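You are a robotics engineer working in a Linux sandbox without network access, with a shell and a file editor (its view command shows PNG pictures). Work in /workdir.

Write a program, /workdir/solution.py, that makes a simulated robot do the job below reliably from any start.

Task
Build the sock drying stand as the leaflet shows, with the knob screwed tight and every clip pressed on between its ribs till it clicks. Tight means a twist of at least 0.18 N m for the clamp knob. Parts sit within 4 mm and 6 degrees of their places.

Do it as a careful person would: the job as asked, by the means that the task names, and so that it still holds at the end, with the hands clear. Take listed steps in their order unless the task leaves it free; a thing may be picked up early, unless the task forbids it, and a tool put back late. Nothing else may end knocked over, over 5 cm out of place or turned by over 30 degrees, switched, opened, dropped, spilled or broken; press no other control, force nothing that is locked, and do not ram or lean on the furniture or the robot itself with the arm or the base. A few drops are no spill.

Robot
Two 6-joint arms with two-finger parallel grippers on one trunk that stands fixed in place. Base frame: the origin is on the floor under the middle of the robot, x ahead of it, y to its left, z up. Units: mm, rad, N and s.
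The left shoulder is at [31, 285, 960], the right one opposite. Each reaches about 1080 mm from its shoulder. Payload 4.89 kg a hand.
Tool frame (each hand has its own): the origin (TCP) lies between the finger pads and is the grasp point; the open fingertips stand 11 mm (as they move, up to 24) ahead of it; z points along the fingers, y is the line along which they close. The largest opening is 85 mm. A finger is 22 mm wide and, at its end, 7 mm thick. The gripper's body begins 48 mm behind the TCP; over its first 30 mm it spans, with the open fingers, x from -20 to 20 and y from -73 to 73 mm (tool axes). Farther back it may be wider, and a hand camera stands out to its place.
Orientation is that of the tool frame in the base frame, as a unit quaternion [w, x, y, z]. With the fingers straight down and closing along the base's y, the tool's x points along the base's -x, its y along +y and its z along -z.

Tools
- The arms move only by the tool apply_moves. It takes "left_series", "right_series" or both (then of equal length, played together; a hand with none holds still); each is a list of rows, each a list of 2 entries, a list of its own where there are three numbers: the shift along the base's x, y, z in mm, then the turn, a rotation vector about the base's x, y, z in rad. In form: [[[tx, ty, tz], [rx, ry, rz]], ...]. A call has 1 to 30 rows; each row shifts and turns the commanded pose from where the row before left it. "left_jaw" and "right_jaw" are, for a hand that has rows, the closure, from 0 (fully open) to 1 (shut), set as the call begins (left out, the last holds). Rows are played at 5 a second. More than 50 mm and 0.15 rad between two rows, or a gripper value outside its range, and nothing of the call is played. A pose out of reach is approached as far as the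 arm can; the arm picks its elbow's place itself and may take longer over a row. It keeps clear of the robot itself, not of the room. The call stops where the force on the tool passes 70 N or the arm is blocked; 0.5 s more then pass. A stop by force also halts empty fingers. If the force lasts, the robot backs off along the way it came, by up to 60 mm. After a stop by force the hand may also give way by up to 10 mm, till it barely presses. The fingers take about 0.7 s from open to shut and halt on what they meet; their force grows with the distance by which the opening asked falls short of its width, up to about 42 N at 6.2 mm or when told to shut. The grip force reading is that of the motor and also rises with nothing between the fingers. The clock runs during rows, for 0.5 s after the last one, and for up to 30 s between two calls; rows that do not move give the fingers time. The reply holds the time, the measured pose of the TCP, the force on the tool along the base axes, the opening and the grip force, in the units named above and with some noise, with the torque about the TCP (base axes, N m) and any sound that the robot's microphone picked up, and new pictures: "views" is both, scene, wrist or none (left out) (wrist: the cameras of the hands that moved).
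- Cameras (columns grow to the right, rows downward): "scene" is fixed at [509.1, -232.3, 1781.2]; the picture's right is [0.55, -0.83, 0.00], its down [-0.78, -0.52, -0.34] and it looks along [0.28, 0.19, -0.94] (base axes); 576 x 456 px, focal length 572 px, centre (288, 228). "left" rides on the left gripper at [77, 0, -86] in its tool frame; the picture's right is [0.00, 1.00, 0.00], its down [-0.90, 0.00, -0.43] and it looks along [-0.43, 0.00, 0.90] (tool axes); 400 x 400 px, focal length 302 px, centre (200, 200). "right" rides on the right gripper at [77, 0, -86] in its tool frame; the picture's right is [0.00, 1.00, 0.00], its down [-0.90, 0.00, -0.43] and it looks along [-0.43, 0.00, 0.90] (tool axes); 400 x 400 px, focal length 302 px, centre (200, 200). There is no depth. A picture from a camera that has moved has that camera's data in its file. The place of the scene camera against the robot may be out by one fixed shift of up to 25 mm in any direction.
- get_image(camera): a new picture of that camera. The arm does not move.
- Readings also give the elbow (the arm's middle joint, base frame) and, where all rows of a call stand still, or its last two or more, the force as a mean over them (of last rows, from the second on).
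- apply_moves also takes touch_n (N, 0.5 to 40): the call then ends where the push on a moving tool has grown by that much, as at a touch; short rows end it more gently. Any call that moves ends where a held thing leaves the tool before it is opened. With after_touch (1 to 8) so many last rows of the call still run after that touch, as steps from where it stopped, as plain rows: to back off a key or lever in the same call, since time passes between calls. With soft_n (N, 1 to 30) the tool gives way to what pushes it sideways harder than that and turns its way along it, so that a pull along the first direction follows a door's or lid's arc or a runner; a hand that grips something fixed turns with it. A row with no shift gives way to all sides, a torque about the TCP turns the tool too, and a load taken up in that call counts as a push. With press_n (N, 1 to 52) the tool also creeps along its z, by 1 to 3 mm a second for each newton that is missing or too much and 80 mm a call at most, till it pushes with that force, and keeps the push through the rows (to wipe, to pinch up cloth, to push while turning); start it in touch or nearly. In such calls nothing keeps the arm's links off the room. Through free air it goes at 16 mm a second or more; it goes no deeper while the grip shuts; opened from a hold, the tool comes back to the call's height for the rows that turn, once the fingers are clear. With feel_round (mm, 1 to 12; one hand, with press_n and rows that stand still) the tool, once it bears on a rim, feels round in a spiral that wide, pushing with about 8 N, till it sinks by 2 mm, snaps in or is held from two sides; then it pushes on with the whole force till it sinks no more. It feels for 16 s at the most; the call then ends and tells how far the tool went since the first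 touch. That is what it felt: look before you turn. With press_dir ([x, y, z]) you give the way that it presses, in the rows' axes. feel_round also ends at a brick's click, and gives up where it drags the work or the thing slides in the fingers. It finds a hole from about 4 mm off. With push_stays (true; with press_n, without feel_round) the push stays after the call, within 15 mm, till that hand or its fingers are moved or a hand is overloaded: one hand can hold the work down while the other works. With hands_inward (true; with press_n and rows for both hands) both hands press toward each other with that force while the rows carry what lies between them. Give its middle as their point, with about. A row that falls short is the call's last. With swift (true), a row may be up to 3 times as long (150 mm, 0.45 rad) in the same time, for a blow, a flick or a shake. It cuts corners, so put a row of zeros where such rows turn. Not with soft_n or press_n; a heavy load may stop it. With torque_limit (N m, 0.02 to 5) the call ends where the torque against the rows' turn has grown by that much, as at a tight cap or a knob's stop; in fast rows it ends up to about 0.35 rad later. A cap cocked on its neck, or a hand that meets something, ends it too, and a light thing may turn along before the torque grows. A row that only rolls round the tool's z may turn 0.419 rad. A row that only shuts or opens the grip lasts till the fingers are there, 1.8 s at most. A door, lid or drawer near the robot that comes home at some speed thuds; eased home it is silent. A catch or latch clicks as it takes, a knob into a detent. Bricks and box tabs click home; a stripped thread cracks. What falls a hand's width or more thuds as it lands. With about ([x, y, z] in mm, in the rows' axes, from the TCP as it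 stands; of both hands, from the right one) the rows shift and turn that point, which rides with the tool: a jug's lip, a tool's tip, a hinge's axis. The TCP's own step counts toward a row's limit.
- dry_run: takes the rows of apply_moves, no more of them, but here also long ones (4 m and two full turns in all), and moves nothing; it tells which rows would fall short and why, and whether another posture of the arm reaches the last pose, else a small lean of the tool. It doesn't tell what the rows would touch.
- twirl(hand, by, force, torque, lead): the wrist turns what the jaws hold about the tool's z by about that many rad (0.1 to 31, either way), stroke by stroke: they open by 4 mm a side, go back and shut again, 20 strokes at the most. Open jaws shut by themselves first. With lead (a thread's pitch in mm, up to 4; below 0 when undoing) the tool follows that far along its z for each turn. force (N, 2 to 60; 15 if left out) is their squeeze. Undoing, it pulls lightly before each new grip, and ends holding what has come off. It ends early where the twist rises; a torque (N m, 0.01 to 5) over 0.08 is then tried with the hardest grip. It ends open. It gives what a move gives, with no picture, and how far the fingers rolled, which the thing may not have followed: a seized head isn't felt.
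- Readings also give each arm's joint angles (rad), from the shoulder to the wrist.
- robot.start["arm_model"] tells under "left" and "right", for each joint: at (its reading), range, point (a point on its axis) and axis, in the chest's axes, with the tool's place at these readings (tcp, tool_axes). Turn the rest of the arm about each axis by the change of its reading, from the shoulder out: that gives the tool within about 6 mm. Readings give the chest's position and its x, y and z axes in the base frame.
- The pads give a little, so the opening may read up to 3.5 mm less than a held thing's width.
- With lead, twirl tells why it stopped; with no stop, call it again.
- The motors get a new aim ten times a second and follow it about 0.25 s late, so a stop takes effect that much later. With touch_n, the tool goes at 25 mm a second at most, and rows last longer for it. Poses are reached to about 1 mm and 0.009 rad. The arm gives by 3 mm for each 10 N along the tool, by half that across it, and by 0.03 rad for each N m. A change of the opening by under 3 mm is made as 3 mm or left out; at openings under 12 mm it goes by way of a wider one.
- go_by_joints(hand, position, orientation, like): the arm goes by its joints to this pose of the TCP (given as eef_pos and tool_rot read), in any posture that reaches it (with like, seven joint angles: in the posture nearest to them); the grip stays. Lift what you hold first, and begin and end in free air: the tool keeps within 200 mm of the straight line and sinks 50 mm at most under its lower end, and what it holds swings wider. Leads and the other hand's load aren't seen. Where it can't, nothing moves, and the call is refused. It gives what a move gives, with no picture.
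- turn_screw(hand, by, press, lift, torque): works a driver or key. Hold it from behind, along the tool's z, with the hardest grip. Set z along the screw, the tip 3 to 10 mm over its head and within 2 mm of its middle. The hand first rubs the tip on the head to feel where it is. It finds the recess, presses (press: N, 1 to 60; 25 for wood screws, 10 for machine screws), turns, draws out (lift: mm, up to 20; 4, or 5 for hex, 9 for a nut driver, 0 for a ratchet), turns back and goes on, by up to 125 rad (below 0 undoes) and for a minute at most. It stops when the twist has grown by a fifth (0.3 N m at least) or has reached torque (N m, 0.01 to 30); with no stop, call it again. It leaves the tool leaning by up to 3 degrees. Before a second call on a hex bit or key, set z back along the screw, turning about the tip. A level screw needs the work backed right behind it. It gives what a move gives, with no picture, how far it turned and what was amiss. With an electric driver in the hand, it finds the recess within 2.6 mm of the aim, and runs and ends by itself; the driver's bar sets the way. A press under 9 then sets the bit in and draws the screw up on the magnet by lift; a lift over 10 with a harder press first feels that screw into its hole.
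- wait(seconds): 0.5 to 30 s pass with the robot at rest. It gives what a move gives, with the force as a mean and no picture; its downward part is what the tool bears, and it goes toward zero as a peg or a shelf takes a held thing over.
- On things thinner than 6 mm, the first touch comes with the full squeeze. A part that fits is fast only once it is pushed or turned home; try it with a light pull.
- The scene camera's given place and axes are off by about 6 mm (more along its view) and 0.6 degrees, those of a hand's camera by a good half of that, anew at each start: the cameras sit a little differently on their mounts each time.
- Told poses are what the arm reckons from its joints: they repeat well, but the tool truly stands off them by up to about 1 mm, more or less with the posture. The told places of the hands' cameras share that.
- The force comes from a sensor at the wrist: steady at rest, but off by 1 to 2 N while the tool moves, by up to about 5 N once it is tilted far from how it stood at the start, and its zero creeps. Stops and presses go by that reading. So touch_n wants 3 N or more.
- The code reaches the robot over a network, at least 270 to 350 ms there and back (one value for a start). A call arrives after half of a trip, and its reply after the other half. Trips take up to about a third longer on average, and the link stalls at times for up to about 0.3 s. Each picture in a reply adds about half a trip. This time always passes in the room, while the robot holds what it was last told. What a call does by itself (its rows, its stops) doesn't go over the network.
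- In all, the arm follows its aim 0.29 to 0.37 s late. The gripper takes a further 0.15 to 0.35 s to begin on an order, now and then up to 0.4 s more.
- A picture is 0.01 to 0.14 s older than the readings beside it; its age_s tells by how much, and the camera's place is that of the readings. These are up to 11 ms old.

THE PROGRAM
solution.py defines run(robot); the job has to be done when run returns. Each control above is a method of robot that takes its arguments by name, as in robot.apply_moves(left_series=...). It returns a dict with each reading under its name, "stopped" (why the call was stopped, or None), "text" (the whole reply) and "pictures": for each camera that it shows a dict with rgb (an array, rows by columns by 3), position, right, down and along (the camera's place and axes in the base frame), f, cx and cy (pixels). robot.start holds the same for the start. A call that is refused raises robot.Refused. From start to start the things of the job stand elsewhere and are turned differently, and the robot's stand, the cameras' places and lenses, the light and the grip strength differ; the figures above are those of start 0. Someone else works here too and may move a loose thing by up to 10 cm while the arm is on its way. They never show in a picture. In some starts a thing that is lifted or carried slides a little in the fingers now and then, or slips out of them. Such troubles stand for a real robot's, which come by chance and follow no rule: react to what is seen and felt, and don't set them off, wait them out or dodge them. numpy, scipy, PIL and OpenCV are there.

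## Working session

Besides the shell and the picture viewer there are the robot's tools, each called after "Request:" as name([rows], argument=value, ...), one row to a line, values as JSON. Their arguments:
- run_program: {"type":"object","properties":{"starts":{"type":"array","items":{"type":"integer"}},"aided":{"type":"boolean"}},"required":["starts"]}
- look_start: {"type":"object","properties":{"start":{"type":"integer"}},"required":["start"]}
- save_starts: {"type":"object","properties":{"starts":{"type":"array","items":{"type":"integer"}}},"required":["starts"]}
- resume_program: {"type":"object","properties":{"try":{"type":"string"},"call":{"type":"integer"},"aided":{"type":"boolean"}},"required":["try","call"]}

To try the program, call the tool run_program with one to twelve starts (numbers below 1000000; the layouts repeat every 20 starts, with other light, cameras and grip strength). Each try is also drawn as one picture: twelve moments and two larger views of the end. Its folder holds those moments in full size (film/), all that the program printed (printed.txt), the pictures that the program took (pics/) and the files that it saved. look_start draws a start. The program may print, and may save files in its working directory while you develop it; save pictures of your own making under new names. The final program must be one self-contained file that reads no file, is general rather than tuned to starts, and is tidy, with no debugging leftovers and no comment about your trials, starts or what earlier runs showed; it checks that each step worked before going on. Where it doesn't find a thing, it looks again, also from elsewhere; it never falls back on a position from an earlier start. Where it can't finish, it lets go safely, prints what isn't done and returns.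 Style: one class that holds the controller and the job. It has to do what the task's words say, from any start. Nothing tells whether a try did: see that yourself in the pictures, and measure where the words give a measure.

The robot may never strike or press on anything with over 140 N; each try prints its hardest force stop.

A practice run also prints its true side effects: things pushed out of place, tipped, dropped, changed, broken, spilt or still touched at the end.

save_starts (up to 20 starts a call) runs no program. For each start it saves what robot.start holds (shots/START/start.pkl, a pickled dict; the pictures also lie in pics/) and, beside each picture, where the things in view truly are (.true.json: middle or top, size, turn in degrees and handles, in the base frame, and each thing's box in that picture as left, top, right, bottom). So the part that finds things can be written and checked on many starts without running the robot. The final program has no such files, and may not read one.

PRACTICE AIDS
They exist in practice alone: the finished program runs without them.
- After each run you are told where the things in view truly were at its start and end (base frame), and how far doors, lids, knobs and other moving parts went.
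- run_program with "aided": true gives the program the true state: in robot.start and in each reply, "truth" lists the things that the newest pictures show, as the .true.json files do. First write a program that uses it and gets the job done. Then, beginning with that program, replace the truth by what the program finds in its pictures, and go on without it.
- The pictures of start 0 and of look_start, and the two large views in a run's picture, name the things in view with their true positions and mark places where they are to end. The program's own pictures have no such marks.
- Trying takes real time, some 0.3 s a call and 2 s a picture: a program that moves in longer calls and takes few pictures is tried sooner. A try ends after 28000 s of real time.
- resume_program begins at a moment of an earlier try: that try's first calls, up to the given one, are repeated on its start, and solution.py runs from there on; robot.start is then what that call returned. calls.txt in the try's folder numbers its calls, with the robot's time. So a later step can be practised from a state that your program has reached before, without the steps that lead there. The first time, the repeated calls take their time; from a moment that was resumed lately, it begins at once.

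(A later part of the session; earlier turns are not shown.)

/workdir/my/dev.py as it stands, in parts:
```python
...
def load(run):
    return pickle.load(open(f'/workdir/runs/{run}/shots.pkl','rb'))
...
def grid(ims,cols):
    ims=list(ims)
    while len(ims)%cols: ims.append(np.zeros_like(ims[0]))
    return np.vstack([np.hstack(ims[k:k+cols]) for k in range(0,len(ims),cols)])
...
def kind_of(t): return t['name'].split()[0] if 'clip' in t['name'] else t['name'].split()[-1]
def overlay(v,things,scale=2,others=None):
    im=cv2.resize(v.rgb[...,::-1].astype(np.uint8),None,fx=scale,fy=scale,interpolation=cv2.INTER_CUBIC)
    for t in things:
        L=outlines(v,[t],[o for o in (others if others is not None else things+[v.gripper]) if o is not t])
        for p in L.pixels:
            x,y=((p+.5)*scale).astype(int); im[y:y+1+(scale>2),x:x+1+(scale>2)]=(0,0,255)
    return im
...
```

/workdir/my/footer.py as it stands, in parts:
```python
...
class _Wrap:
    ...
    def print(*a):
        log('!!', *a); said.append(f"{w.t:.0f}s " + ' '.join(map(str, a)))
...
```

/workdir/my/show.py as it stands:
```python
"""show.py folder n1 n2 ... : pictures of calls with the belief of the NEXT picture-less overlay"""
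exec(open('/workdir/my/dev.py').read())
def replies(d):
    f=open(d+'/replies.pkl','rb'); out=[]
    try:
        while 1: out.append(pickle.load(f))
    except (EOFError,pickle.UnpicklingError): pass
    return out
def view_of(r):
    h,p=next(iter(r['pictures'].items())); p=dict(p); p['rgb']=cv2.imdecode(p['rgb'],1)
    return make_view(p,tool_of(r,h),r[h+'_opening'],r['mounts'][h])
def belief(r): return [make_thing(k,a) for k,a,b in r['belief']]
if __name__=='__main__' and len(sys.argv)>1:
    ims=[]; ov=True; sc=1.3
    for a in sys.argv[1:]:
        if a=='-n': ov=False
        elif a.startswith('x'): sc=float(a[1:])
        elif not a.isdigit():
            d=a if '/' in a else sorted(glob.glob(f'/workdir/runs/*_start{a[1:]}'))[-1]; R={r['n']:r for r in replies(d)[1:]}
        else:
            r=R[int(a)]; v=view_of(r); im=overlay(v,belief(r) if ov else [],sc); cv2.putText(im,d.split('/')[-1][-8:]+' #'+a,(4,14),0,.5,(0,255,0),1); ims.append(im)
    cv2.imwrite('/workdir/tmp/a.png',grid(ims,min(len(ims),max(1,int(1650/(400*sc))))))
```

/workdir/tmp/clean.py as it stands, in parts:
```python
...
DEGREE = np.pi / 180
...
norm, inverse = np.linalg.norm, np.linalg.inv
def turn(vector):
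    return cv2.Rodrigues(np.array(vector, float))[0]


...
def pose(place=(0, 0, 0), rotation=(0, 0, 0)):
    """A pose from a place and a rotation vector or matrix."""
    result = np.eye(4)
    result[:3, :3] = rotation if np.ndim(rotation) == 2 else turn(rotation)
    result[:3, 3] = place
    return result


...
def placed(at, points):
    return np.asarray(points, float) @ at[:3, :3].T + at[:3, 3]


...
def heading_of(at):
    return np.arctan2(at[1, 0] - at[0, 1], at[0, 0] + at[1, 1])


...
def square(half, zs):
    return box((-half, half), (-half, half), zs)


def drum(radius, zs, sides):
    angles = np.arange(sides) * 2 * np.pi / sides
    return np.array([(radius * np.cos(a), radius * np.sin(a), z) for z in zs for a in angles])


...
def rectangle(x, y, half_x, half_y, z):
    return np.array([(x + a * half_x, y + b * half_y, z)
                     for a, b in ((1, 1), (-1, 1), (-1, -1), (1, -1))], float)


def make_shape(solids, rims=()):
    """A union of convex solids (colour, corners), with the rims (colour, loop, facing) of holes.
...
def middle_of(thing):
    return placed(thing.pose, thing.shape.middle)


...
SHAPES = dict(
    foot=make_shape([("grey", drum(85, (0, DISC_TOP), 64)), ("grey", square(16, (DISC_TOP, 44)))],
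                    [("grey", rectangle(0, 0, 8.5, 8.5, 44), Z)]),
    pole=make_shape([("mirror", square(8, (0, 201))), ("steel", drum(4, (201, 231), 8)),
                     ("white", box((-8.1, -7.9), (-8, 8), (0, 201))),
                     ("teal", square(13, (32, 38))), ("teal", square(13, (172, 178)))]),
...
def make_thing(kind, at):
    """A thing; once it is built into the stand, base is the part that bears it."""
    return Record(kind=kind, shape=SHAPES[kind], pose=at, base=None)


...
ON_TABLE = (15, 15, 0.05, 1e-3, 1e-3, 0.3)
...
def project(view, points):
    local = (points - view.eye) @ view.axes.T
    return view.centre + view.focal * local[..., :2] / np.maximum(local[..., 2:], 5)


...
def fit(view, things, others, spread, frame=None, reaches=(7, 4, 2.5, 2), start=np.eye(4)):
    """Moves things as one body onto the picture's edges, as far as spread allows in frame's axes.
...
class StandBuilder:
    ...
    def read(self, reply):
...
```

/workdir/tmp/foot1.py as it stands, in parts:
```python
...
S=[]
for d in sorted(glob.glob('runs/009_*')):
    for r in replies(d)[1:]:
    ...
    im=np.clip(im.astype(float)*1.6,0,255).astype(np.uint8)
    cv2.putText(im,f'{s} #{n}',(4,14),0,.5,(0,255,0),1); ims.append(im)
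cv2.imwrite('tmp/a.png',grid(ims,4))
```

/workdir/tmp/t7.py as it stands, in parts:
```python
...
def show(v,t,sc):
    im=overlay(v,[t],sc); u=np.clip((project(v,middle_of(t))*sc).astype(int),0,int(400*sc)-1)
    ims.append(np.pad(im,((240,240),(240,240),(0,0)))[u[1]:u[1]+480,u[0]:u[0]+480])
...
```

```bash
cd /workdir && for s in 101 104 108 110 111 113 115 116 117 118 119; do echo == $s; python3 my/lg.py $s 0 200 | awk '/^slide_foot/{f=1} /^seat_part/{c++} f&&c<2' | grep -E 'refit foot|see_held pole|since the first|push_home|^take . foot|j: 1.0' | sed -E 's/\{press_n.*dn\}//; s/the (left|right) tool went since the first touch//' | head -9; done
```

```text
== 101
  refit foot@[819.0,-16.0,740.0] -> fit(n271 s0.77 w0.75) err[1.3,-1.3,-0.0] yaw50/49.0 tilt0/0
  #11 t36.5 r n1 {j: 1.0} p[818.3,-15.0,785.7] F[-2.6,2.0,1.9] Tz-0.24 o32.5 g29.0 
  refit foot@[719.0,-42.0,740.0] -> fit(n296 s0.80 w0.75) err[1.6,-0.6,-0.0] yaw75/77.0 tilt0/0
  #18 t58.4 l n1 {j: 1.0} p[674.0,284.9,770.0] F[0.9,-0.3,0.8] Tz-0.05 o16.0 g29.0 
  see_held pole@[719.0,-42.0,803.0] -> True err[-0.4,-0.6,-0.3] yaw-15/165.0 tilt0/1
  refit foot@[712.0,-37.0,740.0] -> fit(n43 s1.00 w1.00) err[-5.2,4.0,-0.0] yaw75/77.0 tilt0/0
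  #22 t87.1 l n3  p[694.3,-34.3,896.8] F[3.1,-1.3,6.5] Tz0.19 o16.0 g28.2 : [-0.7,-1.6,-1.1]
  push_home pole@[713.0,-39.0,782.0] -> False err[-8.4,2.3,-21.1] yaw-15/165.0 tilt1/1
  see_held pole@[713.0,-36.0,805.0] -> True err[0.4,-0.1,-1.4] yaw-15/165.0 tilt0/1
== 104
  refit foot@[849.0,8.0,740.0] -> fit(n270 s0.93 w0.93) err[0.3,-0.7,-0.0] yaw85/-6.0 tilt0/0
  #21 t77.2 r n1 {j: 1.0} p[849.0,8.6,784.1] F[0.1,1.9,-0.1] Tz-0.21 o32.4 g23.7 
  refit foot@[722.0,-48.0,740.0] -> fit(n266 s0.92 w0.91) err[-0.0,-1.0,0.0] yaw76/-13.0 tilt0/0
  #28 t100.6 l n1 {j: 1.0} p[713.2,385.4,769.4] F[0.5,1.1,0.3] Tz-0.03 o16.0 g23.7 
  see_held pole@[722.0,-49.0,804.0] -> True err[-0.1,0.1,1.3] yaw-13/167.0 tilt0/0
  refit foot@[719.0,-48.0,740.0] -> fit(n43 s0.99 w0.99) err[-2.5,-0.9,0.0] yaw76/-13.0 tilt0/0
  #32 t129.1 l n3  p[701.4,-44.4,899.9] F[4.5,-1.9,4.4] Tz0.32 o16.0 g23.8 : [-2.4,-0.6,-1.2]
  push_home pole@[719.0,-49.0,784.0] -> False err[-4.7,-0.6,-18.3] yaw-14/167.0 tilt1/0
  see_held pole@[720.0,-48.0,805.0] -> True err[0.2,0.6,0.8] yaw-14/167.0 tilt0/0
== 108
  refit foot@[904.0,-101.0,740.0] -> fit(n273 s0.53 w0.46) err[-2.3,-2.0,-0.0] yaw2/-89.0 tilt0/0
  refit foot@[903.0,-99.0,740.0] -> fit(n275 s0.48 w0.36) err[-2.6,0.3,-0.0] yaw4/-89.0 tilt0/0
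  refit foot@[904.0,-98.0,740.0] -> fit(n263 s0.53 w0.54) err[-1.8,0.7,-0.0] yaw-2/-89.0 tilt0/0
  refit foot@[905.0,-98.0,740.0] -> fit(n264 s0.71 w0.64) err[-0.6,1.0,-0.0] yaw1/-89.0 tilt0/0
  #37 t116.1 r n1 {j: 1.0} p[905.2,-97.9,785.0] F[0.2,0.7,0.2] Tz-0.13 o32.0 g32.7 
  refit foot@[716.0,-60.0,740.0] -> fit(n271 s0.78 w0.64) err[0.0,1.2,-0.0] yaw-12/-103.0 tilt0/0
  #44 t139.9 l n1 {j: 1.0} p[684.1,309.3,766.7] F[-1.5,2.5,0.1] Tz0.15 o16.0 g33.2 
  see_held pole@[714.0,-58.0,803.0] -> True err[2.8,-0.3,0.5] yaw-12/168.0 tilt2/1
  refit foot@[711.0,-60.0,740.0] -> fit(n76 s0.64 w0.65) err[-4.6,1.1,-0.0] yaw-12/-103.0 tilt0/0
== 110
  refit foot@[727.0,21.0,740.0] -> fit(n259 s0.89 w0.89) err[0.4,1.5,-0.0] yaw34/33.0 tilt0/0
  #19 t68.6 r n1 {j: 1.0} p[726.6,19.4,784.5] F[-4.0,-0.4,2.0] Tz-0.2 o31.9 g25.7 
  refit foot@[712.0,-41.0,740.0] -> fit(n302 s0.87 w0.87) err[0.5,-0.2,-0.0] yaw68/68.0 tilt0/0
  refit foot@[712.0,-40.0,740.0] -> fit(n260 s0.84 w0.88) err[0.3,0.5,-0.0] yaw70/68.0 tilt0/0
  #25 t84.3 r n1 {j: 1.0} p[711.8,-41.1,783.9] F[-0.7,-1.2,0.6] Tz0.01 o32.5 g25.4 
  refit foot@[713.0,-42.0,740.0] -> fit(n298 s0.87 w0.85) err[-0.5,-0.3,-0.0] yaw73/73.0 tilt0/0
  #32 t104.2 l n1 {j: 1.0} p[674.8,410.8,770.6] F[0.1,-0.4,2.8] Tz0.0 o16.1 g25.4 
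  see_held pole@[712.0,-43.0,803.0] -> True err[-0.6,-0.1,-0.7] yaw-17/163.0 tilt0/1
  refit foot@[709.0,-42.0,740.0] -> fit(n50 s1.00 w1.00) err[-5.1,-0.1,-0.0] yaw73/73.0 tilt0/0
== 111
  refit foot@[740.0,-70.0,740.0] -> fit(n258 s0.89 w0.89) err[-0.1,-0.8,-0.0] yaw77/168.0 tilt0/0
  #22 t80.6 r n1 {j: 1.0} p[739.0,-69.7,784.3] F[-3.3,1.0,0.5] Tz0.2 o32.0 g37.0 
  refit foot@[728.0,-63.0,740.0] -> fit(n288 s0.78 w0.71) err[0.3,-0.9,-0.0] yaw77/167.0 tilt0/0
  #29 t101.2 l n1 {j: 1.0} p[664.8,231.0,769.9] F[0.9,1.0,-1.7] Tz-0.05 o16.0 g36.7 
  see_held pole@[729.0,-63.0,804.0] -> True err[0.2,1.0,-0.3] yaw-13/168.0 tilt0/0
  refit foot@[724.0,-60.0,740.0] -> fit(n40 s1.00 w1.00) err[-3.6,2.3,-0.0] yaw77/167.0 tilt0/0
  #33 t129.7 l n3  p[705.9,-56.8,898.3] F[3.2,2.8,6.2] Tz-0.3 o16.0 g36.7 : [-2.4,-0.5,-1.0]
  push_home pole@[725.0,-60.0,783.0] -> False err[-6.3,3.7,-21.5] yaw-13/168.0 tilt1/0
  see_held pole@[725.0,-60.0,804.0] -> True err[0.4,1.0,-0.7] yaw-13/168.0 tilt0/0
== 113
  refit foot@[821.0,80.0,740.0] -> fit(n270 s0.02 w0.01) err[-15.0,-56.8,-0.0] yaw61/62.0 tilt0/0
  refit foot@[835.0,137.0,740.0] -> fit(n253 s0.95 w0.92) err[-1.1,-0.1,-0.0] yaw63/62.0 tilt0/0
  #20 t67.7 l n1 {j: 1.0} p[835.3,136.2,784.5] F[4.2,-1.9,0.6] Tz-0.19 o31.9 g36.9 
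  refit foot@[716.0,-47.0,740.0] -> fit(n283 s0.97 w0.95) err[-1.1,-0.5,-0.0] yaw76/77.0 tilt0/0
  refit foot@[716.0,-46.0,740.0] -> fit(n253 s0.96 w0.96) err[-1.0,-0.4,-0.0] yaw78/77.0 tilt0/0
  #26 t86.3 l n1 {j: 1.0} p[716.7,-46.7,784.4] F[3.2,-1.1,0.1] Tz-0.09 o31.9 g36.4 
  refit foot@[714.0,-55.0,740.0] -> fit(n295 s0.97 w0.95) err[-1.5,-0.7,-0.0] yaw78/78.0 tilt0/0
  #32 t105.8 l n1 {j: 1.0} p[646.5,308.2,769.9] F[-0.5,-0.6,0.5] Tz0.01 o16.1 g37.0 
  see_held pole@[714.0,-55.0,802.0] -> True err[3.3,-0.6,0.5] yaw-12/168.0 tilt1/0
== 115
  refit foot@[857.0,-79.0,740.0] -> fit(n263 s0.95 w0.94) err[-0.1,-0.2,-0.0] yaw76/-102.0 tilt0/0
  #11 t37.3 r n1 {j: 1.0} p[857.0,-79.2,784.6] F[-0.9,-0.3,0.7] Tz0.32 o32.6 g38.0 
  refit foot@[742.0,-63.0,740.0] -> fit(n284 s0.93 w0.94) err[-0.3,0.1,0.0] yaw77/-103.0 tilt0/0
  #18 t59.0 l n1 {j: 1.0} p[681.7,261.0,769.9] F[0.5,-0.3,2.0] Tz-0.05 o15.9 g37.8 
  see_held pole@[741.0,-63.0,803.0] -> True err[-0.6,-1.0,0.3] yaw-13/166.0 tilt0/0
  refit foot@[736.0,-64.0,740.0] -> fit(n51 s0.98 w0.97) err[-5.8,-1.5,0.0] yaw77/-103.0 tilt0/0
  #22 t87.9 l n3  p[717.2,-60.3,899.9] F[5.8,0.3,10.1] Tz0.11 o15.9 g37.7 : [-2.5,-0.9,-0.5]
  push_home pole@[736.0,-65.0,785.0] -> False err[-8.8,-2.8,-17.8] yaw-14/166.0 tilt1/0
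  see_held pole@[736.0,-64.0,804.0] -> True err[-0.1,-1.0,0.1] yaw-13/167.0 tilt0/1
== 116
  refit foot@[767.0,-38.0,740.0] -> fit(n273 s0.72 w0.66) err[-1.2,-1.0,-0.0] yaw15/15.0 tilt0/0
  #11 t36.1 r n1 {j: 1.0} p[766.5,-37.5,784.9] F[-1.3,-1.3,0.0] Tz0.08 o31.9 g34.8 
  refit foot@[719.0,-47.0,740.0] -> fit(n300 s0.82 w0.86) err[-0.7,0.3,-0.0] yaw-12/-13.0 tilt0/0
  #18 t56.6 l n1 {j: 1.0} p[674.4,254.2,769.2] F[-0.1,1.8,0.1] Tz0.01 o16.0 g35.1 
  see_held pole@[723.0,-48.0,799.0] -> True err[3.4,-1.1,-0.9] yaw-12/168.0 tilt1/0
  refit foot@[717.0,-46.0,740.0] -> fit(n56 s0.99 w0.99) err[-2.5,0.8,-0.0] yaw-12/-13.0 tilt0/0
  #22 t84.8 l n3  p[693.8,-43.3,901.2] F[1.9,2.1,7.6] Tz-0.05 o16.0 g35.0 : [-2.3,-0.9,-0.8]
  push_home pole@[717.0,-48.0,782.0] -> False err[-6.3,-0.7,-17.3] yaw-12/168.0 tilt1/0
  see_held pole@[717.0,-46.0,805.0] -> True err[3.7,0.0,-1.4] yaw-12/168.0 tilt0/0
== 117
  refit foot@[883.0,171.0,740.0] -> fit(n269 s0.71 w0.62) err[-1.1,0.5,-0.0] yaw25/23.0 tilt0/0
  #63 t207.1 l n1 {j: 1.0} p[879.5,168.6,784.5] F[0.6,-4.1,0.7] Tz0.01 o32.4 g39.3 
  refit foot@[724.0,-44.0,740.0] -> fit(n260 s0.70 w0.61) err[0.5,1.4,-0.0] yaw-9/-12.0 tilt0/0
  #69 t230.5 l n1 {j: 1.0} p[649.6,489.3,770.6] F[-0.9,-0.5,1.0] Tz0.1 o16.0 g38.9 
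  see_held pole@[726.0,-43.0,805.0] -> True err[1.1,-0.2,0.1] yaw-10/170.0 tilt0/0
  refit foot@[722.0,-40.0,740.0] -> fit(n49 s0.98 w0.97) err[-1.6,4.6,-0.0] yaw-10/-12.0 tilt0/0
  #74 t261.0 l n3  p[705.2,-39.0,897.8] F[-2.3,-1.2,8.3] Tz0.26 o16.0 g39.0 : [1.5,-1.0,-0.3]
  push_home pole@[724.0,-40.0,784.0] -> False err[-0.7,2.0,-20.7] yaw-8/170.0 tilt0/0
  see_held pole@[723.0,-41.0,804.0] -> True err[0.7,0.6,-0.4] yaw-9/170.0 tilt0/1
== 118
  refit foot@[764.0,12.0,740.0] -> fit(n278 s0.89 w0.88) err[0.3,0.3,-0.0] yaw-14/-104.0 tilt0/0
  #18 t59.7 l n1 {j: 1.0} p[763.7,12.0,784.6] F[-3.0,0.5,0.1] Tz0.09 o31.9 g36.6 
  refit foot@[717.0,-53.0,740.0] -> fit(n320 s0.91 w0.82) err[0.1,0.2,-0.0] yaw-14/-103.0 tilt0/0
  #25 t81.7 l n1 {j: 1.0} p[679.2,381.1,770.4] F[-0.4,0.2,0.5] Tz0.03 o16.0 g36.7 
  see_held pole@[717.0,-52.0,803.0] -> True err[-0.4,-0.3,0.7] yaw-14/166.0 tilt0/0
  refit foot@[715.0,-53.0,740.0] -> fit(n47 s0.98 w0.97) err[-2.2,0.1,-0.0] yaw-14/-103.0 tilt0/0
  #30 t104.9 l n3  p[699.4,-48.2,867.8] F[-2.0,-1.6,2.2] Tz0.23 o16.0 g36.7 stopped in row 3 (left hand): it sank and bears again,or is held from  | : [2.2,0.3,
  push_home pole@[716.0,-54.0,752.0] -> True err[-0.7,-0.2,-50.2] yaw-14/166.0 tilt1/0
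  #35 t119.5 l n1 {j: 1.0} p[703.9,187.2,766.4] F[-0.4,0.1,0.1] Tz0.0 o58.0 g37.0 
== 119
  refit foot@[776.0,99.0,740.0] -> fit(n258 s0.81 w0.87) err[-0.6,1.5,-0.0] yaw49/-131.0 tilt0/0
  #11 t36.0 l n1 {j: 1.0} p[776.4,98.3,784.3] F[-0.2,-0.4,1.3] Tz0.27 o31.9 g30.8 
  refit foot@[715.0,-44.0,740.0] -> fit(n267 s0.81 w0.86) err[-0.5,0.9,-0.0] yaw81/-103.0 tilt0/0
  #17 t55.8 l n1 {j: 1.0} p[666.2,388.4,769.6] F[-4.0,0.7,-0.1] Tz0.25 o16.1 g30.7 
  see_held pole@[715.0,-44.0,803.0] -> True err[0.1,0.5,0.6] yaw-9/171.0 tilt0/0
  refit foot@[711.0,-43.0,740.0] -> fit(n58 s1.00 w1.00) err[-5.1,1.8,-0.0] yaw81/-103.0 tilt0/0
  #22 t85.5 l n3  p[691.1,-41.2,899.7] F[2.2,-2.1,7.5] Tz0.31 o16.1 g30.6 : [-2.9,-0.6,-1.0]
  push_home pole@[709.0,-44.0,784.0] -> False err[-7.8,1.2,-18.8] yaw-9/171.0 tilt1/0
  see_held pole@[711.0,-43.0,805.0] -> True err[0.3,0.3,0.2] yaw-8/172.0 tilt0/0
```

```bash
cd /workdir && cat > tmp/foot3.py <<'EOF'
exec(open('/workdir/my/show.py').read().split("if __name__")[0])
S=pickle.load(open('tmp/foot.pkl','rb'))
def shape(solids,h=8.5,rims=[]): return make_shape(solids+[("grey", square(16, (11, 44)))],[("grey", rectangle(0, 0, h, h, 44), Z)]+rims)
C={}
for z in (8,8.5,9,9.5):
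    for r in (84.7,85,85.3):
        C[r,z]=shape([("grey",np.vstack([drum(r,(0,z),64),drum(81,(12,),64)]))])
for k,sh in C.items():
    E=[];Sh=[]
    for s,n,v,at in S[::2]:
        t=Record(kind='foot',shape=sh,pose=at)
        res=fit(v,[t],[v.gripper],ON_TABLE)
        E.append((v.axes@((res.motion@at)[:3,3]-at[:3,3]))[:2]); Sh.append(res.share)
    E=np.array(E); print(k,'share',np.mean(Sh).round(3),np.min(Sh).round(2),'err',E.mean(0).round(2),E.std(0).round(2))
sh=C[85,8.5]
for s,n,v,at in S:
    t=Record(kind='foot',shape=sh,pose=at)
    res=fit(v,[t],[v.gripper],ON_TABLE)
    e=(res.motion@at)[:3,3]-at[:3,3]
    if s in('100','108','111','113','117'): print(s,n,'y%.0f'%v.gripper.pose[1,3],'d%.0f'%norm(v.eye-at[:3,3]),'along',v.axes[2].round(1),'e',e[:2].round(1),'cam',(v.axes@e)[:2].round(1),'yaw',np.degrees(heading_of(res.motion)).round(1),round(res.share,2))
EOF
python3 tmp/foot3.py
```

```text
(84.7, 8) share 0.88 0.61 err [ 0.18 -0.29] [1.14 0.95]
(85, 8) share 0.904 0.63 err [ 0.18 -0.2 ] [1.16 0.97]
(85.3, 8) share 0.903 0.65 err [ 0.2  -0.12] [1.16 0.98]
(84.7, 8.5) share 0.902 0.63 err [ 0.18 -0.34] [1.14 0.93]
(85, 8.5) share 0.915 0.65 err [ 0.2  -0.26] [1.15 0.95]
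(85.3, 8.5) share 0.904 0.66 err [ 0.22 -0.18] [1.19 0.96]
(84.7, 9) share 0.913 0.66 err [ 0.19 -0.39] [1.16 0.93]
(85, 9) share 0.911 0.67 err [ 0.21 -0.32] [1.18 0.94]
(85.3, 9) share 0.895 0.67 err [ 0.23 -0.24] [1.19 0.96]
(84.7, 9.5) share 0.912 0.68 err [ 0.2  -0.46] [1.17 0.93]
(85, 9.5) share 0.901 0.67 err [ 0.22 -0.38] [1.19 0.94]
(85.3, 9.5) share 0.878 0.66 err [ 0.24 -0.31] [1.21 0.96]
100 8 y-72 d243 along [ 0.7  0.1 -0.7] e [-0.7 -0.1] cam [-0.1 -0.5] yaw 1.0 0.9
100 16 y-57 d253 along [ 0.2 -0.4 -0.9] e [ 1.9 -0.2] cam [1.4 1.1] yaw -2.9 0.89
100 17 y-73 d274 along [ 0.2 -0.3 -0.9] e [ 2.5 -1.4] cam [2.5 1. ] yaw -1.3 0.94
100 18 y-117 d222 along [-0.2 -0.1 -1. ] e [ 1.5 -3.2] cam [3.5 0.5] yaw -1.0 0.93
100 23 y-81 d211 along [-0.  -0.2 -1. ] e [ 2.4 -2.5] cam [2.9 1.8] yaw -0.7 0.96
108 8 y-116 d239 along [ 0.7  0.1 -0.7] e [-1.1 -1.4] cam [-1.3 -0.7] yaw 0.6 0.84
108 10 y-116 d249 along [ 0.7  0.1 -0.7] e [-1.1 -1.6] cam [-1.6 -0.7] yaw -2.0 0.84
108 12 y-117 d249 along [ 0.7  0.1 -0.7] e [-0.9 -1.6] cam [-1.6 -0.6] yaw -0.6 0.85
108 28 y-102 d215 along [ 0.8  0.  -0.6] e [-0.5  0. ] cam [ 0.  -0.3] yaw -0.5 0.78
108 29 y-80 d245 along [ 0.6 -0.1 -0.8] e [-0.6  0.2] cam [ 0.2 -0.5] yaw 1.6 0.85
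108 30 y-102 d215 along [ 0.8  0.1 -0.6] e [-0.7  0. ] cam [ 0.1 -0.4] yaw 1.3 0.81
108 31 y-78 d247 along [ 0.6 -0.1 -0.8] e [-0.4  0.2] cam [ 0.2 -0.3] yaw -1.2 0.87
108 33 y-98 d218 along [ 0.4 -0.  -0.9] e [-0.6 -1. ] cam [-1.  -0.5] yaw 0.1 0.88
108 34 y-112 d242 along [ 0.3 -0.3 -0.9] e [-1.7  1.3] cam [-1.7 -1. ] yaw -1.0 0.91
108 35 y-98 d218 along [ 0.  -0.4 -0.9] e [-0.9  0.9] cam [-0.9 -0.8] yaw 2.2 0.84
108 40 y-60 d207 along [-0.1 -0.4 -0.9] e [-0.2  1.3] cam [-0.5 -1.1] yaw 0.2 0.94
111 8 y-69 d246 along [ 0.4 -0.  -0.9] e [-1.6 -0.3] cam [-0.3 -1.5] yaw 0.1 0.99
111 20 y-69 d221 along [-0.1 -0.4 -0.9] e [-0.3 -1.2] cam [-0.1  1.1] yaw 1.1 0.99
111 25 y-60 d199 along [-0.1 -0.4 -0.9] e [ 0.2 -1.4] cam [0.5 1.2] yaw -0.8 0.96
113 8 y80 d248 along [ 0.4 -0.  -0.9] e [0.4 0. ] cam [0.  0.4] yaw -0.8 0.97
113 12 y218 d287 along [ 0.4 -0.2 -0.9] e [ 1.  -1.3] cam [-0.6  1.4] yaw 0.0 0.65
113 15 y219 d280 along [ 0.4 -0.2 -0.9] e [ 2.1 -2.1] cam [-0.8  2.5] yaw 1.1 0.61
113 16 y80 d225 along [ 0.4 -0.2 -0.9] e [ 0.1 -0.1] cam [-0.   0.2] yaw 0.4 0.98
113 17 y80 d236 along [ 0.  -0.4 -0.9] e [-0.6 -0.3] cam [-0.6  0.3] yaw -0.1 0.94
113 18 y137 d223 along [-0.2 -0.4 -0.9] e [-1.1 -0.2] cam [-0.9  0.6] yaw -0.4 0.88
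113 23 y-60 d208 along [-0.1 -0.4 -0.9] e [-1.4 -0.8] cam [-1.2  1. ] yaw -0.5 0.98
113 24 y-46 d223 along [-0.1 -0.4 -0.9] e [-1.1 -0.7] cam [-0.9  0.9] yaw 0.1 0.97
113 29 y-60 d199 along [-0.1 -0.4 -0.9] e [-1.8 -1. ] cam [-1.6  1.2] yaw -0.4 0.9
117 8 y170 d241 along [ 0.4 -0.  -0.9] e [0.2 0.7] cam [0.7 0.2] yaw -0.0 0.98
117 61 y163 d213 along [ 0.6  0.3 -0.8] e [-0.5  0.5] cam [ 0.7 -0.2] yaw 0.8 0.89
117 66 y-40 d208 along [ 0.6 -0.1 -0.8] e [1.2 1.4] cam [1.7 0.6] yaw -3.0 0.74
117 151 y-22 d218 along [ 0.   0.2 -1. ] e [-1.4 -0. ] cam [ 1.4 -0.2] yaw -0.9 0.98
117 156 y-30 d198 along [ 0.   0.2 -1. ] e [-1.9 -0.5] cam [ 1.7 -0.9] yaw -0.7 0.98
117 176 y-42 d318 along [-0.3 -0.3 -0.9] e [ 1.9 -2.8] cam [3.4 0.6] yaw -0.6 0.89
117 208 y-43 d320 along [ 0.3  0.3 -0.9] e [-0.2  1.1] cam [0.9 0.6] yaw 0.6 0.81
117 231 y-42 d319 along [-0.3  0.3 -0.9] e [-2.8 -0.8] cam [2.6 1.3] yaw -0.2 0.8
117 251 y-7 d317 along [-0.2 -0.2 -1. ] e [-0.1 -3.7] cam [ 3.7 -0.1] yaw -4.3 0.75
```

```bash
cd /workdir && cat > tmp/cal1.py <<'EOF'
exec(open('/workdir/my/show.py').read().split("if __name__")[0])
from scipy.optimize import least_squares
SHAPES['foot']=make_shape([("grey",np.vstack([drum(85,(0,8.6),64),drum(81,(12,),64)])),("grey", square(16, (11, 44)))],[("grey", rectangle(0, 0, 8.5, 8.5, 44), Z)])
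OBS={}
for d in sorted(glob.glob('runs/009_*')):
    for r in replies(d)[1:]:
        if not r['pictures'] or r['n']<7: continue
        h=next(iter(r['pictures'])); 
        T=r['truth']; T=T['things'] if isinstance(T,dict) else T
        v=view_of(r); B=belief(r)
        for t in T:
            k=kind_of(t)
            if k not in('foot','hub','blue','yellow','knob') or t['tilt']>0 or t['foot_top_z'][0]>740.5: continue
            if k=='foot' and any(kk=='pole' and b for kk,a,b in r['belief']): continue
            at=pose((*t['centre'][:2],740),t['yaw']*DEGREE*Z); th=make_thing(k,at); m=middle_of(th)
            if norm(v.eye-m)>330 or np.abs(project(v,m)-v.centre).max()>150: continue
            oth=[v.gripper]+[b for b in B if norm(middle_of(b)-m)>15]
            res=fit(v,[th],oth,(4,4,.05,1e-3,1e-3,.05))
            if res.share>.8 and res.count>70 and res.weakest>.6:
                OBS.setdefault((d[-3:],h),[]).append((k,v.eye,v.axes,v.gripper.pose,m,placed(res.motion,m),r['mounts'][h]))
pickle.dump(OBS,open('tmp/obs.pkl','wb'))
EOF
python3 tmp/cal1.py; cat > tmp/cal2.py <<'EOF'
exec(open('/workdir/my/dev.py').read())
from scipy.optimize import least_squares
OBS=pickle.load(open('tmp/obs.pkl','rb'))
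for key,O in OBS.items():
    if len(O)<12: continue
    def res(p,prior=True):
        out=[]
        for k,eye,axes,tool,m,seen,mount in O:
            pivot=placed(tool,(0,0,-8)); R=turn(axes.T@(p[:3]*DEGREE))
            e2=pivot+R@(eye-pivot)+p[3:6]+axes.T@p[6:9]; ray=R@(seen-eye)
            q=e2+ray*(m[2]-e2[2])/ray[2]; out+=list((q-m)[:2])
        return np.r_[np.array(out)/.45,p[:3]/1,p[3:6]/1,p[6:9]/.5] if prior else np.array(out)
    s=least_squares(res,np.zeros(9),loss='soft_l1'); p=s.x
    print(key,len(O),'rms %.2f -> %.2f'%(res(np.zeros(9),0).std(),res(p,0).std()),'rot',p[:3].round(2),'world',p[3:6].round(1),'cam',p[6:].round(1),'mount',O[0][-1].round(1))
EOF
python3 tmp/cal2.py
```

```text
('100', 'right') 26 rms 1.76 -> 0.33 rot [-0.31 -0.66 -0.18] world [-0.1  1.9  0.4] cam [-0.6 -0.   0.5] mount [ 0.6 -1.1 -4. ]
('110', 'right') 21 rms 1.65 -> 0.33 rot [-0.36  0.27 -0.18] world [-1.4  0.8 -0.1] cam [-0.8  0.8  0.3] mount [ 3.5  5.1 -2.4]
('115', 'left') 15 rms 0.85 -> 0.24 rot [-0.35  0.65  0.31] world [0.1 0.1 0.1] cam [0. 0. 0.] mount [-0.4  0.7 -3.4]
('116', 'right') 12 rms 1.16 -> 0.27 rot [-0.18  0.09 -0.21] world [-0.2  1.5 -0.2] cam [-0.9  0.5  0.2] mount [-4.1  2.4  2.8]
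('117', 'left') 23 rms 1.30 -> 0.30 rot [ 0.09 -0.05 -0.93] world [-0.2  0.9 -0.1] cam [-0.9  0.1  0.4] mount [-1.7  2.8 -0.9]
('118', 'right') 13 rms 1.05 -> 0.32 rot [ 0.03 -0.38  0.37] world [-1.6  0.1  0.4] cam [0.1 0.6 0.5] mount [3.5 0.3 0.2]
('119', 'right') 20 rms 0.73 -> 0.24 rot [ 0.08 -0.31 -0.45] world [ 0.  -0.8  0. ] cam [1.6 0.2 0.5] mount [-3.6 -2.4  7.2]
```

```bash
cd /workdir && cat > tmp/foot4.py <<'EOF'
exec(open('/workdir/my/show.py').read().split("if __name__")[0])
S=[]
for d in sorted(glob.glob('runs/009_*')):
    last=None
    for r in replies(d)[1:]:
        if not r['pictures']: continue
        T=r['truth']; T=T['things'] if isinstance(T,dict) else T
        f=[t for t in T if 'foot' in t['name']]
        h=next(iter(r['pictures']))
        if not f or abs(r[h+'_opening']-16)>1 or any(k=='pole' and b for k,a,b in r['belief']): continue
        f=f[0]; v=view_of(r)
        at=pose((*f['centre'][:2],740),f['yaw']*DEGREE*Z)
        p=[t for t in belief(r) if t.kind=='pole']
        if p and norm(v.eye-at[:3,3])<330 and np.abs(project(v,at[:3,3]+44*Z)-200).max()<182:
            S.append((d[-3:],r['n'],v,at,p[0]))
print(len(S),[(s[0],s[1]) for s in S])
pickle.dump(S,open('tmp/foot_held.pkl','wb'))
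ims=[];seen=set()
for s,n,v,at,p in S:
    if s in seen: continue
    seen.add(s)
    sc=4; im=overlay(v,[make_thing('foot',at),p],sc)[:640,600:1000]
    cv2.putText(im,f'{s} #{n}',(4,14),0,.5,(0,255,0),1); ims.append(im)
cv2.imwrite('tmp/a.png',grid(ims[:8],4))
EOF
python3 tmp/foot4.py
```

```text
16 [('100', 51), ('100', 56), ('100', 61), ('100', 74), ('100', 79), ('104', 167), ('104', 172), ('104', 177), ('108', 116), ('108', 121), ('108', 126), ('110', 82), ('110', 87), ('119', 101), ('119', 106), ('119', 111)]
```

View /workdir/tmp/a.png

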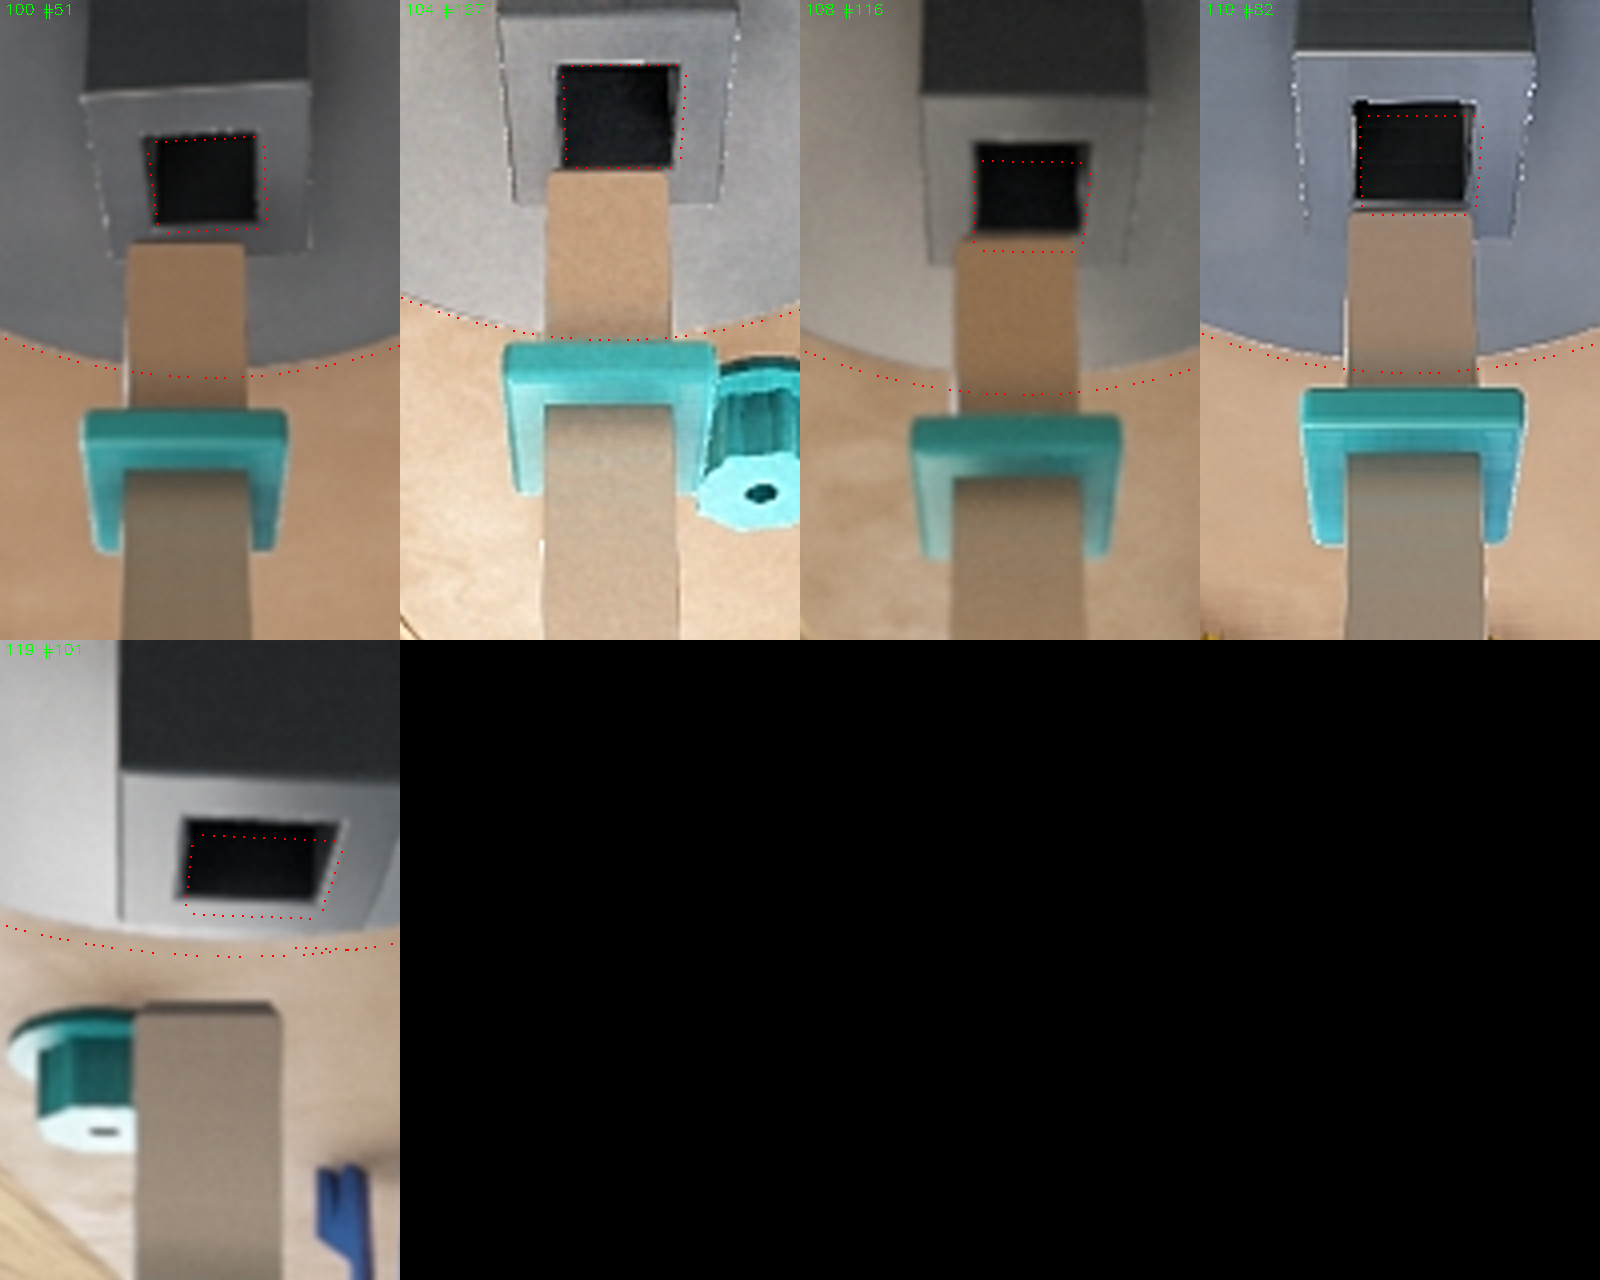

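```bash
cd /workdir && python3 my/lg.py 111 84 104; echo; python3 my/lg.py 118 31 52
```

```text
  #84 t353.3 l n1 {j: 0.6} p[709.3,-57.5,874.9] F[1.2,2.2,-0.1] Tz-0.43 o34.5 g0.1 
  #85 t355.4 l n5 {V} p[669.7,-47.2,897.3] F[1.5,1.8,-0.5] Tz-0.38 o34.5 g0.0 
  refit pole@[726.0,-60.0,752.0] -> fit(n87 s0.74 w0.65) err[-0.3,1.2,0.5] yaw-12/167.0 tilt1/0
  shows_seated pole@[726.0,-60.0,752.0] -> True err[-0.3,1.2,0.5] yaw-12/167.0 tilt1/0
carry_out plan(hub@[687.0,-266.0,740.0] up[-0.0,-0.0,1.0] left w58 dir[0.24,-0.1,-0.97] cost1.3 seat@[730.0,-62.0,930.0])
  #86 t359.2 l n12 {V,j: 0.11} p[669.2,-258.6,823.5] F[1.1,0.8,-0.1] Tz-0.09 o76.0 g0.1 
  refit hub@[690.0,-264.0,740.0] -> fit(n281 s0.93 w0.89) err[0.4,0.9,-0.0] yaw68/-22.0 tilt0/0
take left hub@[690.0,-264.0,740.0] .
  #87 t363.5 l n15 {T: 4.5} p[687.4,-263.9,765.4] F[0.6,0.7,0.4] Tz-0.07 o76.0 g0.1 
  #88 t365.9 l n1 {j: 1.0} p[687.4,-263.9,765.5] F[0.6,0.5,0.1] Tz-0.07 o58.0 g36.7 
seat_part left . [684.0,-264.9,837.8] hd-21.7 up[-0.26,-0.0,-0.97]
  #89 t371.5 l n22 {V} p[724.3,-86.2,1026.7] F[0.6,0.6,-1.4] Tz-0.04 o58.0 g37.3 
  see_held hub@[724.0,-90.0,1001.0] -> True err[0.5,-1.2,-0.4] yaw-12/-102.0 tilt0/0
  refit pole@[727.0,-62.0,752.0] -> fit(n94 s0.73 w0.62) err[0.4,-0.3,0.4] yaw-14/167.0 tilt1/0
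  #90 t373.9 l n5 {} p[730.0,-58.8,1015.0] F[0.7,-0.1,-1.3] Tz-0.05 o58.0 g37.2 
  #91 t377.5 l n19 {T: 4.5} p[729.9,-59.3,978.6] F[0.0,0.7,0.2] Tz-0.03 o58.0 g36.6 stopped in row 13 (left hand): the force on the tool changed by as muc
  #92 t395.1 l n3 {press_n: 10,feel_round: 3,dn} p[727.5,-59.2,978.6] F[0.5,1.0,5.9] Tz-0.04 o58.0 g36.3 the left tool went since the first touch: [-2.5,0.3,0.0]
  push_home hub@[728.0,-63.0,952.0] -> False err[3.7,25.7,-48.5] yaw-14/-102.0 tilt0/0
  #93 t398.2 l n10 {T: 4.5} p[726.9,-59.2,1018.4] F[0.6,0.6,-1.8] Tz-0.06 o58.0 g36.7 
  #94 t400.0 l n4 {V} p[723.3,-86.5,1027.2] F[0.4,0.7,-1.8] Tz-0.04 o58.0 g36.2 
  see_held hub@[723.0,-91.0,1001.0] -> True err[0.5,-1.6,-0.6] yaw-14/-104.0 tilt0/0
  refit pole@[729.0,-63.0,752.0] -> fit(n93 s0.85 w0.77) err[1.2,-0.8,0.4] yaw-14/167.0 tilt0/0
  #95 t402.2 l n5 {} p[731.4,-58.7,1014.6] F[0.5,0.6,-1.3] Tz-0.02 o58.0 g37.0 
  #96 t405.8 l n19 {T: 4.5} p[730.8,-59.4,978.5] F[0.6,0.8,0.0] Tz-0.04 o58.0 g36.9 stopped in row 13 (left hand): the force on the tool changed by as muc
  #97 t423.4 l n3 {press_n: 10,feel_round: 3,dn} p[728.4,-59.5,978.6] F[0.7,0.8,6.1] Tz-0.06 o58.0 g36.7 the left tool went since the first touch: [-2.2,-0.3,0.0]
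  push_home hub@[729.0,-64.0,953.0] -> False err[5.6,25.4,-49.2] yaw-14/-104.0 tilt0/0
  #98 t426.4 l n10 {T: 4.5} p[727.7,-59.6,1018.0] F[0.0,0.0,-1.2] Tz-0.04 o58.0 g36.7 
  #99 t428.3 l n4 {V} p[722.8,-86.0,1026.7] F[0.5,0.8,-1.4] Tz-0.04 o58.0 g36.0 
  see_held hub@[723.0,-90.0,1001.0] -> True err[1.1,-1.0,-0.5] yaw-14/-103.0 tilt0/0
  refit pole@[730.0,-63.0,752.0] -> fit(n93 s0.99 w0.96) err[1.6,-0.6,0.4] yaw-13/167.0 tilt0/0
  #100 t430.5 l n5 {} p[728.3,-58.1,1015.4] F[0.6,0.3,-1.3] Tz-0.04 o58.0 g37.0 
  #101 t435.2 l n19 {T: 4.5} p[728.1,-58.4,955.5] F[0.4,0.5,1.1] Tz-0.02 o58.0 g36.7 stopped in row 19 (left hand): the force on the tool changed by as muc
  push_home hub@[729.0,-63.0,929.0] -> True err[6.7,26.5,-71.6] yaw-13/-103.0 tilt0/0
  #102 t436.9 l n1 {j: 0.11} p[728.1,-58.4,955.5] F[0.1,0.5,0.0] Tz-0.02 o76.4 g0.1 
  #103 t438.9 l n5 {V} p[731.5,-43.2,1013.7] F[0.2,0.1,-0.2] Tz-0.04 o76.4 g0.0 
  refit pole@[730.0,-63.0,752.0] -> fit(n288 s0.93 w0.95) err[1.3,-0.8,-0.6] yaw-13/167.0 tilt0/0
  refit hub@[729.0,-62.0,930.0] -> fit(n257 s0.94 w0.94) err[1.0,-0.5,-0.1] yaw-13/-103.0 tilt0/0
  shows_seated hub@[729.0,-62.0,930.0] -> True err[1.0,-0.5,-0.1] yaw-13/-103.0 tilt0/0
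carry_out plan(arm@[925.0,362.0,760.0] up[-0.2,-0.0,1.0] left w12 dir[0.26,-0.0,-0.97] cost2.2 seat@[724.0,-82.0,954.0])
  #104 t443.4 l n16 {V,j: 0.65} p[933.5,362.4,842.9] F[0.4,0.3,0.5] Tz-0.05 o30.0 g0.1 
  refit arm@[922.0,363.0,760.0] -> fit(n133 s0.85 w0.67) err[-5.8,9.9,3.1] yaw-1/179.0 tilt9/90
take left arm@[922.0,363.0,760.0] .

  #31 t106.7 l n1 {j: 0.6} p[699.5,-48.1,867.8] F[-2.1,-1.7,1.3] Tz0.25 o34.4 g0.0 
  #32 t108.6 l n5 {V} p[659.9,-37.7,891.5] F[-1.9,-1.6,1.0] Tz0.24 o34.4 g0.1 
  refit pole@[715.0,-53.0,752.0] -> fit(n89 s0.54 w0.43) err[-1.3,0.1,0.5] yaw-14/167.0 tilt0/0
  shows_seated pole@[715.0,-53.0,752.0] -> True err[-1.3,0.1,0.5] yaw-14/167.0 tilt0/0
carry_out plan(hub@[703.0,187.0,740.0] up[0.0,0.0,1.0] left w58 dir[-0.0,0.0,-1.0] cost0.4 seat@[715.0,-53.0,930.0])
  #33 t112.8 l n15 {V,j: 0.11} p[702.2,186.2,825.9] F[-0.2,-0.2,-0.1] Tz0.0 o76.0 g0.0 
  refit hub@[704.0,186.0,740.0] -> fit(n307 s0.96 w0.92) err[0.9,0.5,-0.0] yaw0/0.0 tilt0/0
take left hub@[704.0,186.0,740.0] .
  #34 t116.7 l n14 {T: 4.5} p[703.9,187.2,766.2] F[-0.1,0.1,0.1] Tz-0.01 o75.6 g0.0 
  #35 t119.5 l n1 {j: 1.0} p[703.9,187.2,766.4] F[-0.4,0.1,0.1] Tz0.0 o58.0 g37.0 
seat_part left . [703.1,186.7,838.2] hd-180.0 up[0.0,0.0,-1.0]
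  #36 t123.2 l n14 {V} p[741.8,-60.3,1027.2] F[-0.1,-0.2,-0.7] Tz0.0 o58.0 g36.7 
  see_held hub@[742.0,-60.0,1000.0] -> True err[0.7,-0.4,-0.6] yaw-14/-14.0 tilt1/1
  refit pole@[715.0,-53.0,752.0] -> fit(n81 s0.89 w0.71) err[0.5,-0.6,0.5] yaw-14/167.0 tilt1/0
  #37 t125.2 l n4 {} p[717.8,-53.7,1015.5] F[0.1,-0.1,-1.0] Tz0.0 o58.0 g36.3 
  #38 t128.7 l n19 {T: 4.5} p[718.8,-54.1,979.0] F[-0.3,-0.1,0.6] Tz0.01 o58.0 g36.6 stopped in row 13 (left hand): the force on the tool changed by as muc
  #39 t146.2 l n3 {press_n: 10,feel_round: 3,dn} p[716.1,-54.6,979.2] F[0.7,0.1,6.7] Tz-0.01 o58.0 g36.7 the left tool went since the first touch: [-2.8,-0.5,0.0]
  push_home hub@[716.0,-55.0,952.0] -> False err[-25.2,5.2,-48.6] yaw-14/-14.0 tilt0/1
  #40 t149.1 l n10 {T: 4.5} p[715.9,-54.4,1019.5] F[-0.1,0.2,-1.1] Tz-0.02 o58.0 g36.8 
  #41 t150.9 l n4 {V} p[744.8,-61.0,1027.8] F[-0.2,0.0,-1.1] Tz-0.01 o58.0 g36.4 
  see_held hub@[745.0,-61.0,1001.0] -> True err[0.9,-0.7,-1.0] yaw-14/-14.0 tilt0/0
  refit pole@[715.0,-53.0,752.0] -> fit(n79 s0.87 w0.66) err[-0.2,-0.4,0.5] yaw-13/167.0 tilt1/0
  #42 t152.8 l n4 {} p[719.2,-53.8,1016.7] F[0.2,0.0,-0.3] Tz0.0 o58.0 g36.7 
  #43 t156.3 l n19 {T: 4.5} p[719.4,-54.1,979.3] F[-0.3,-0.2,0.7] Tz0.0 o58.0 g36.8 stopped in row 13 (left hand): the force on the tool changed by as muc
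  #44 t173.9 l n3 {press_n: 10,feel_round: 3,dn} p[716.9,-54.7,979.2] F[0.7,0.6,7.2] Tz-0.02 o58.0 g37.0 the left tool went since the first touch: [-2.5,-0.5,0.0]
  push_home hub@[717.0,-55.0,952.0] -> False err[-27.0,5.5,-49.6] yaw-14/-14.0 tilt0/0
  #45 t176.8 l n10 {T: 4.5} p[716.9,-54.5,1019.0] F[-0.3,0.1,-1.3] Tz-0.02 o58.0 g36.8 
  #46 t178.6 l n4 {V} p[744.4,-60.5,1027.9] F[0.0,-0.3,-0.9] Tz0.0 o58.0 g36.7 
  see_held hub@[745.0,-61.0,1001.0] -> True err[0.6,-0.7,-0.8] yaw-13/-13.0 tilt0/0
  refit pole@[716.0,-53.0,752.0] -> fit(n79 s0.89 w0.68) err[-0.1,-0.5,0.5] yaw-13/167.0 tilt0/0
  #47 t180.7 l n5 {} p[716.4,-53.0,1015.8] F[0.2,-0.1,-0.7] Tz0.0 o58.0 g36.7 
  #48 t185.4 l n19 {T: 4.5} p[717.5,-53.5,956.1] F[-0.1,0.4,0.5] Tz0.0 o58.0 g36.6 stopped in row 19 (left hand): the force on the tool changed by as muc
  push_home hub@[718.0,-54.0,929.0] -> True err[-26.3,6.4,-72.6] yaw-13/-13.0 tilt0/0
  #49 t187.2 l n1 {j: 0.11} p[717.5,-53.4,956.1] F[-0.1,0.2,0.0] Tz0.0 o76.4 g0.1 
  #50 t189.2 l n5 {V} p[717.6,-53.6,1016.4] F[-0.1,0.0,-0.3] Tz-0.01 o76.4 g0.1 
  refit pole@[716.0,-53.0,752.0] -> fit(n310 s0.96 w0.94) err[-0.3,-0.3,0.5] yaw-14/167.0 tilt0/0
  refit hub@[717.0,-53.0,930.0] -> fit(n285 s0.95 w0.93) err[0.9,-0.4,-0.0] yaw-14/-13.0 tilt0/0
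  shows_seated hub@[717.0,-53.0,930.0] -> True err[0.9,-0.4,-0.0] yaw-14/-13.0 tilt0/0
carry_out plan(arm@[933.0,413.0,764.0] up[-0.0,0.0,1.0] left w12 dir[0.0,-0.0,-1.0] cost1.5 seat@[712.0,-73.0,954.0])
  #51 t193.5 l n15 {V,j: 0.65} p[924.3,387.0,839.0] F[0.1,-0.1,-0.2] Tz0.0 o29.6 g0.1 
  refit arm@[929.0,414.0,764.0] -> fit(n163 s1.00 w0.96) err[-0.1,0.2,0.5] yaw-106/-106.0 tilt0/0
take left arm@[929.0,414.0,764.0] .
  #52 t197.0 l n12 {T: 4.5} p[921.9,386.6,791.0] F[-0.2,0.3,-0.1] Tz-0.01 o29.6 g0.2 
```

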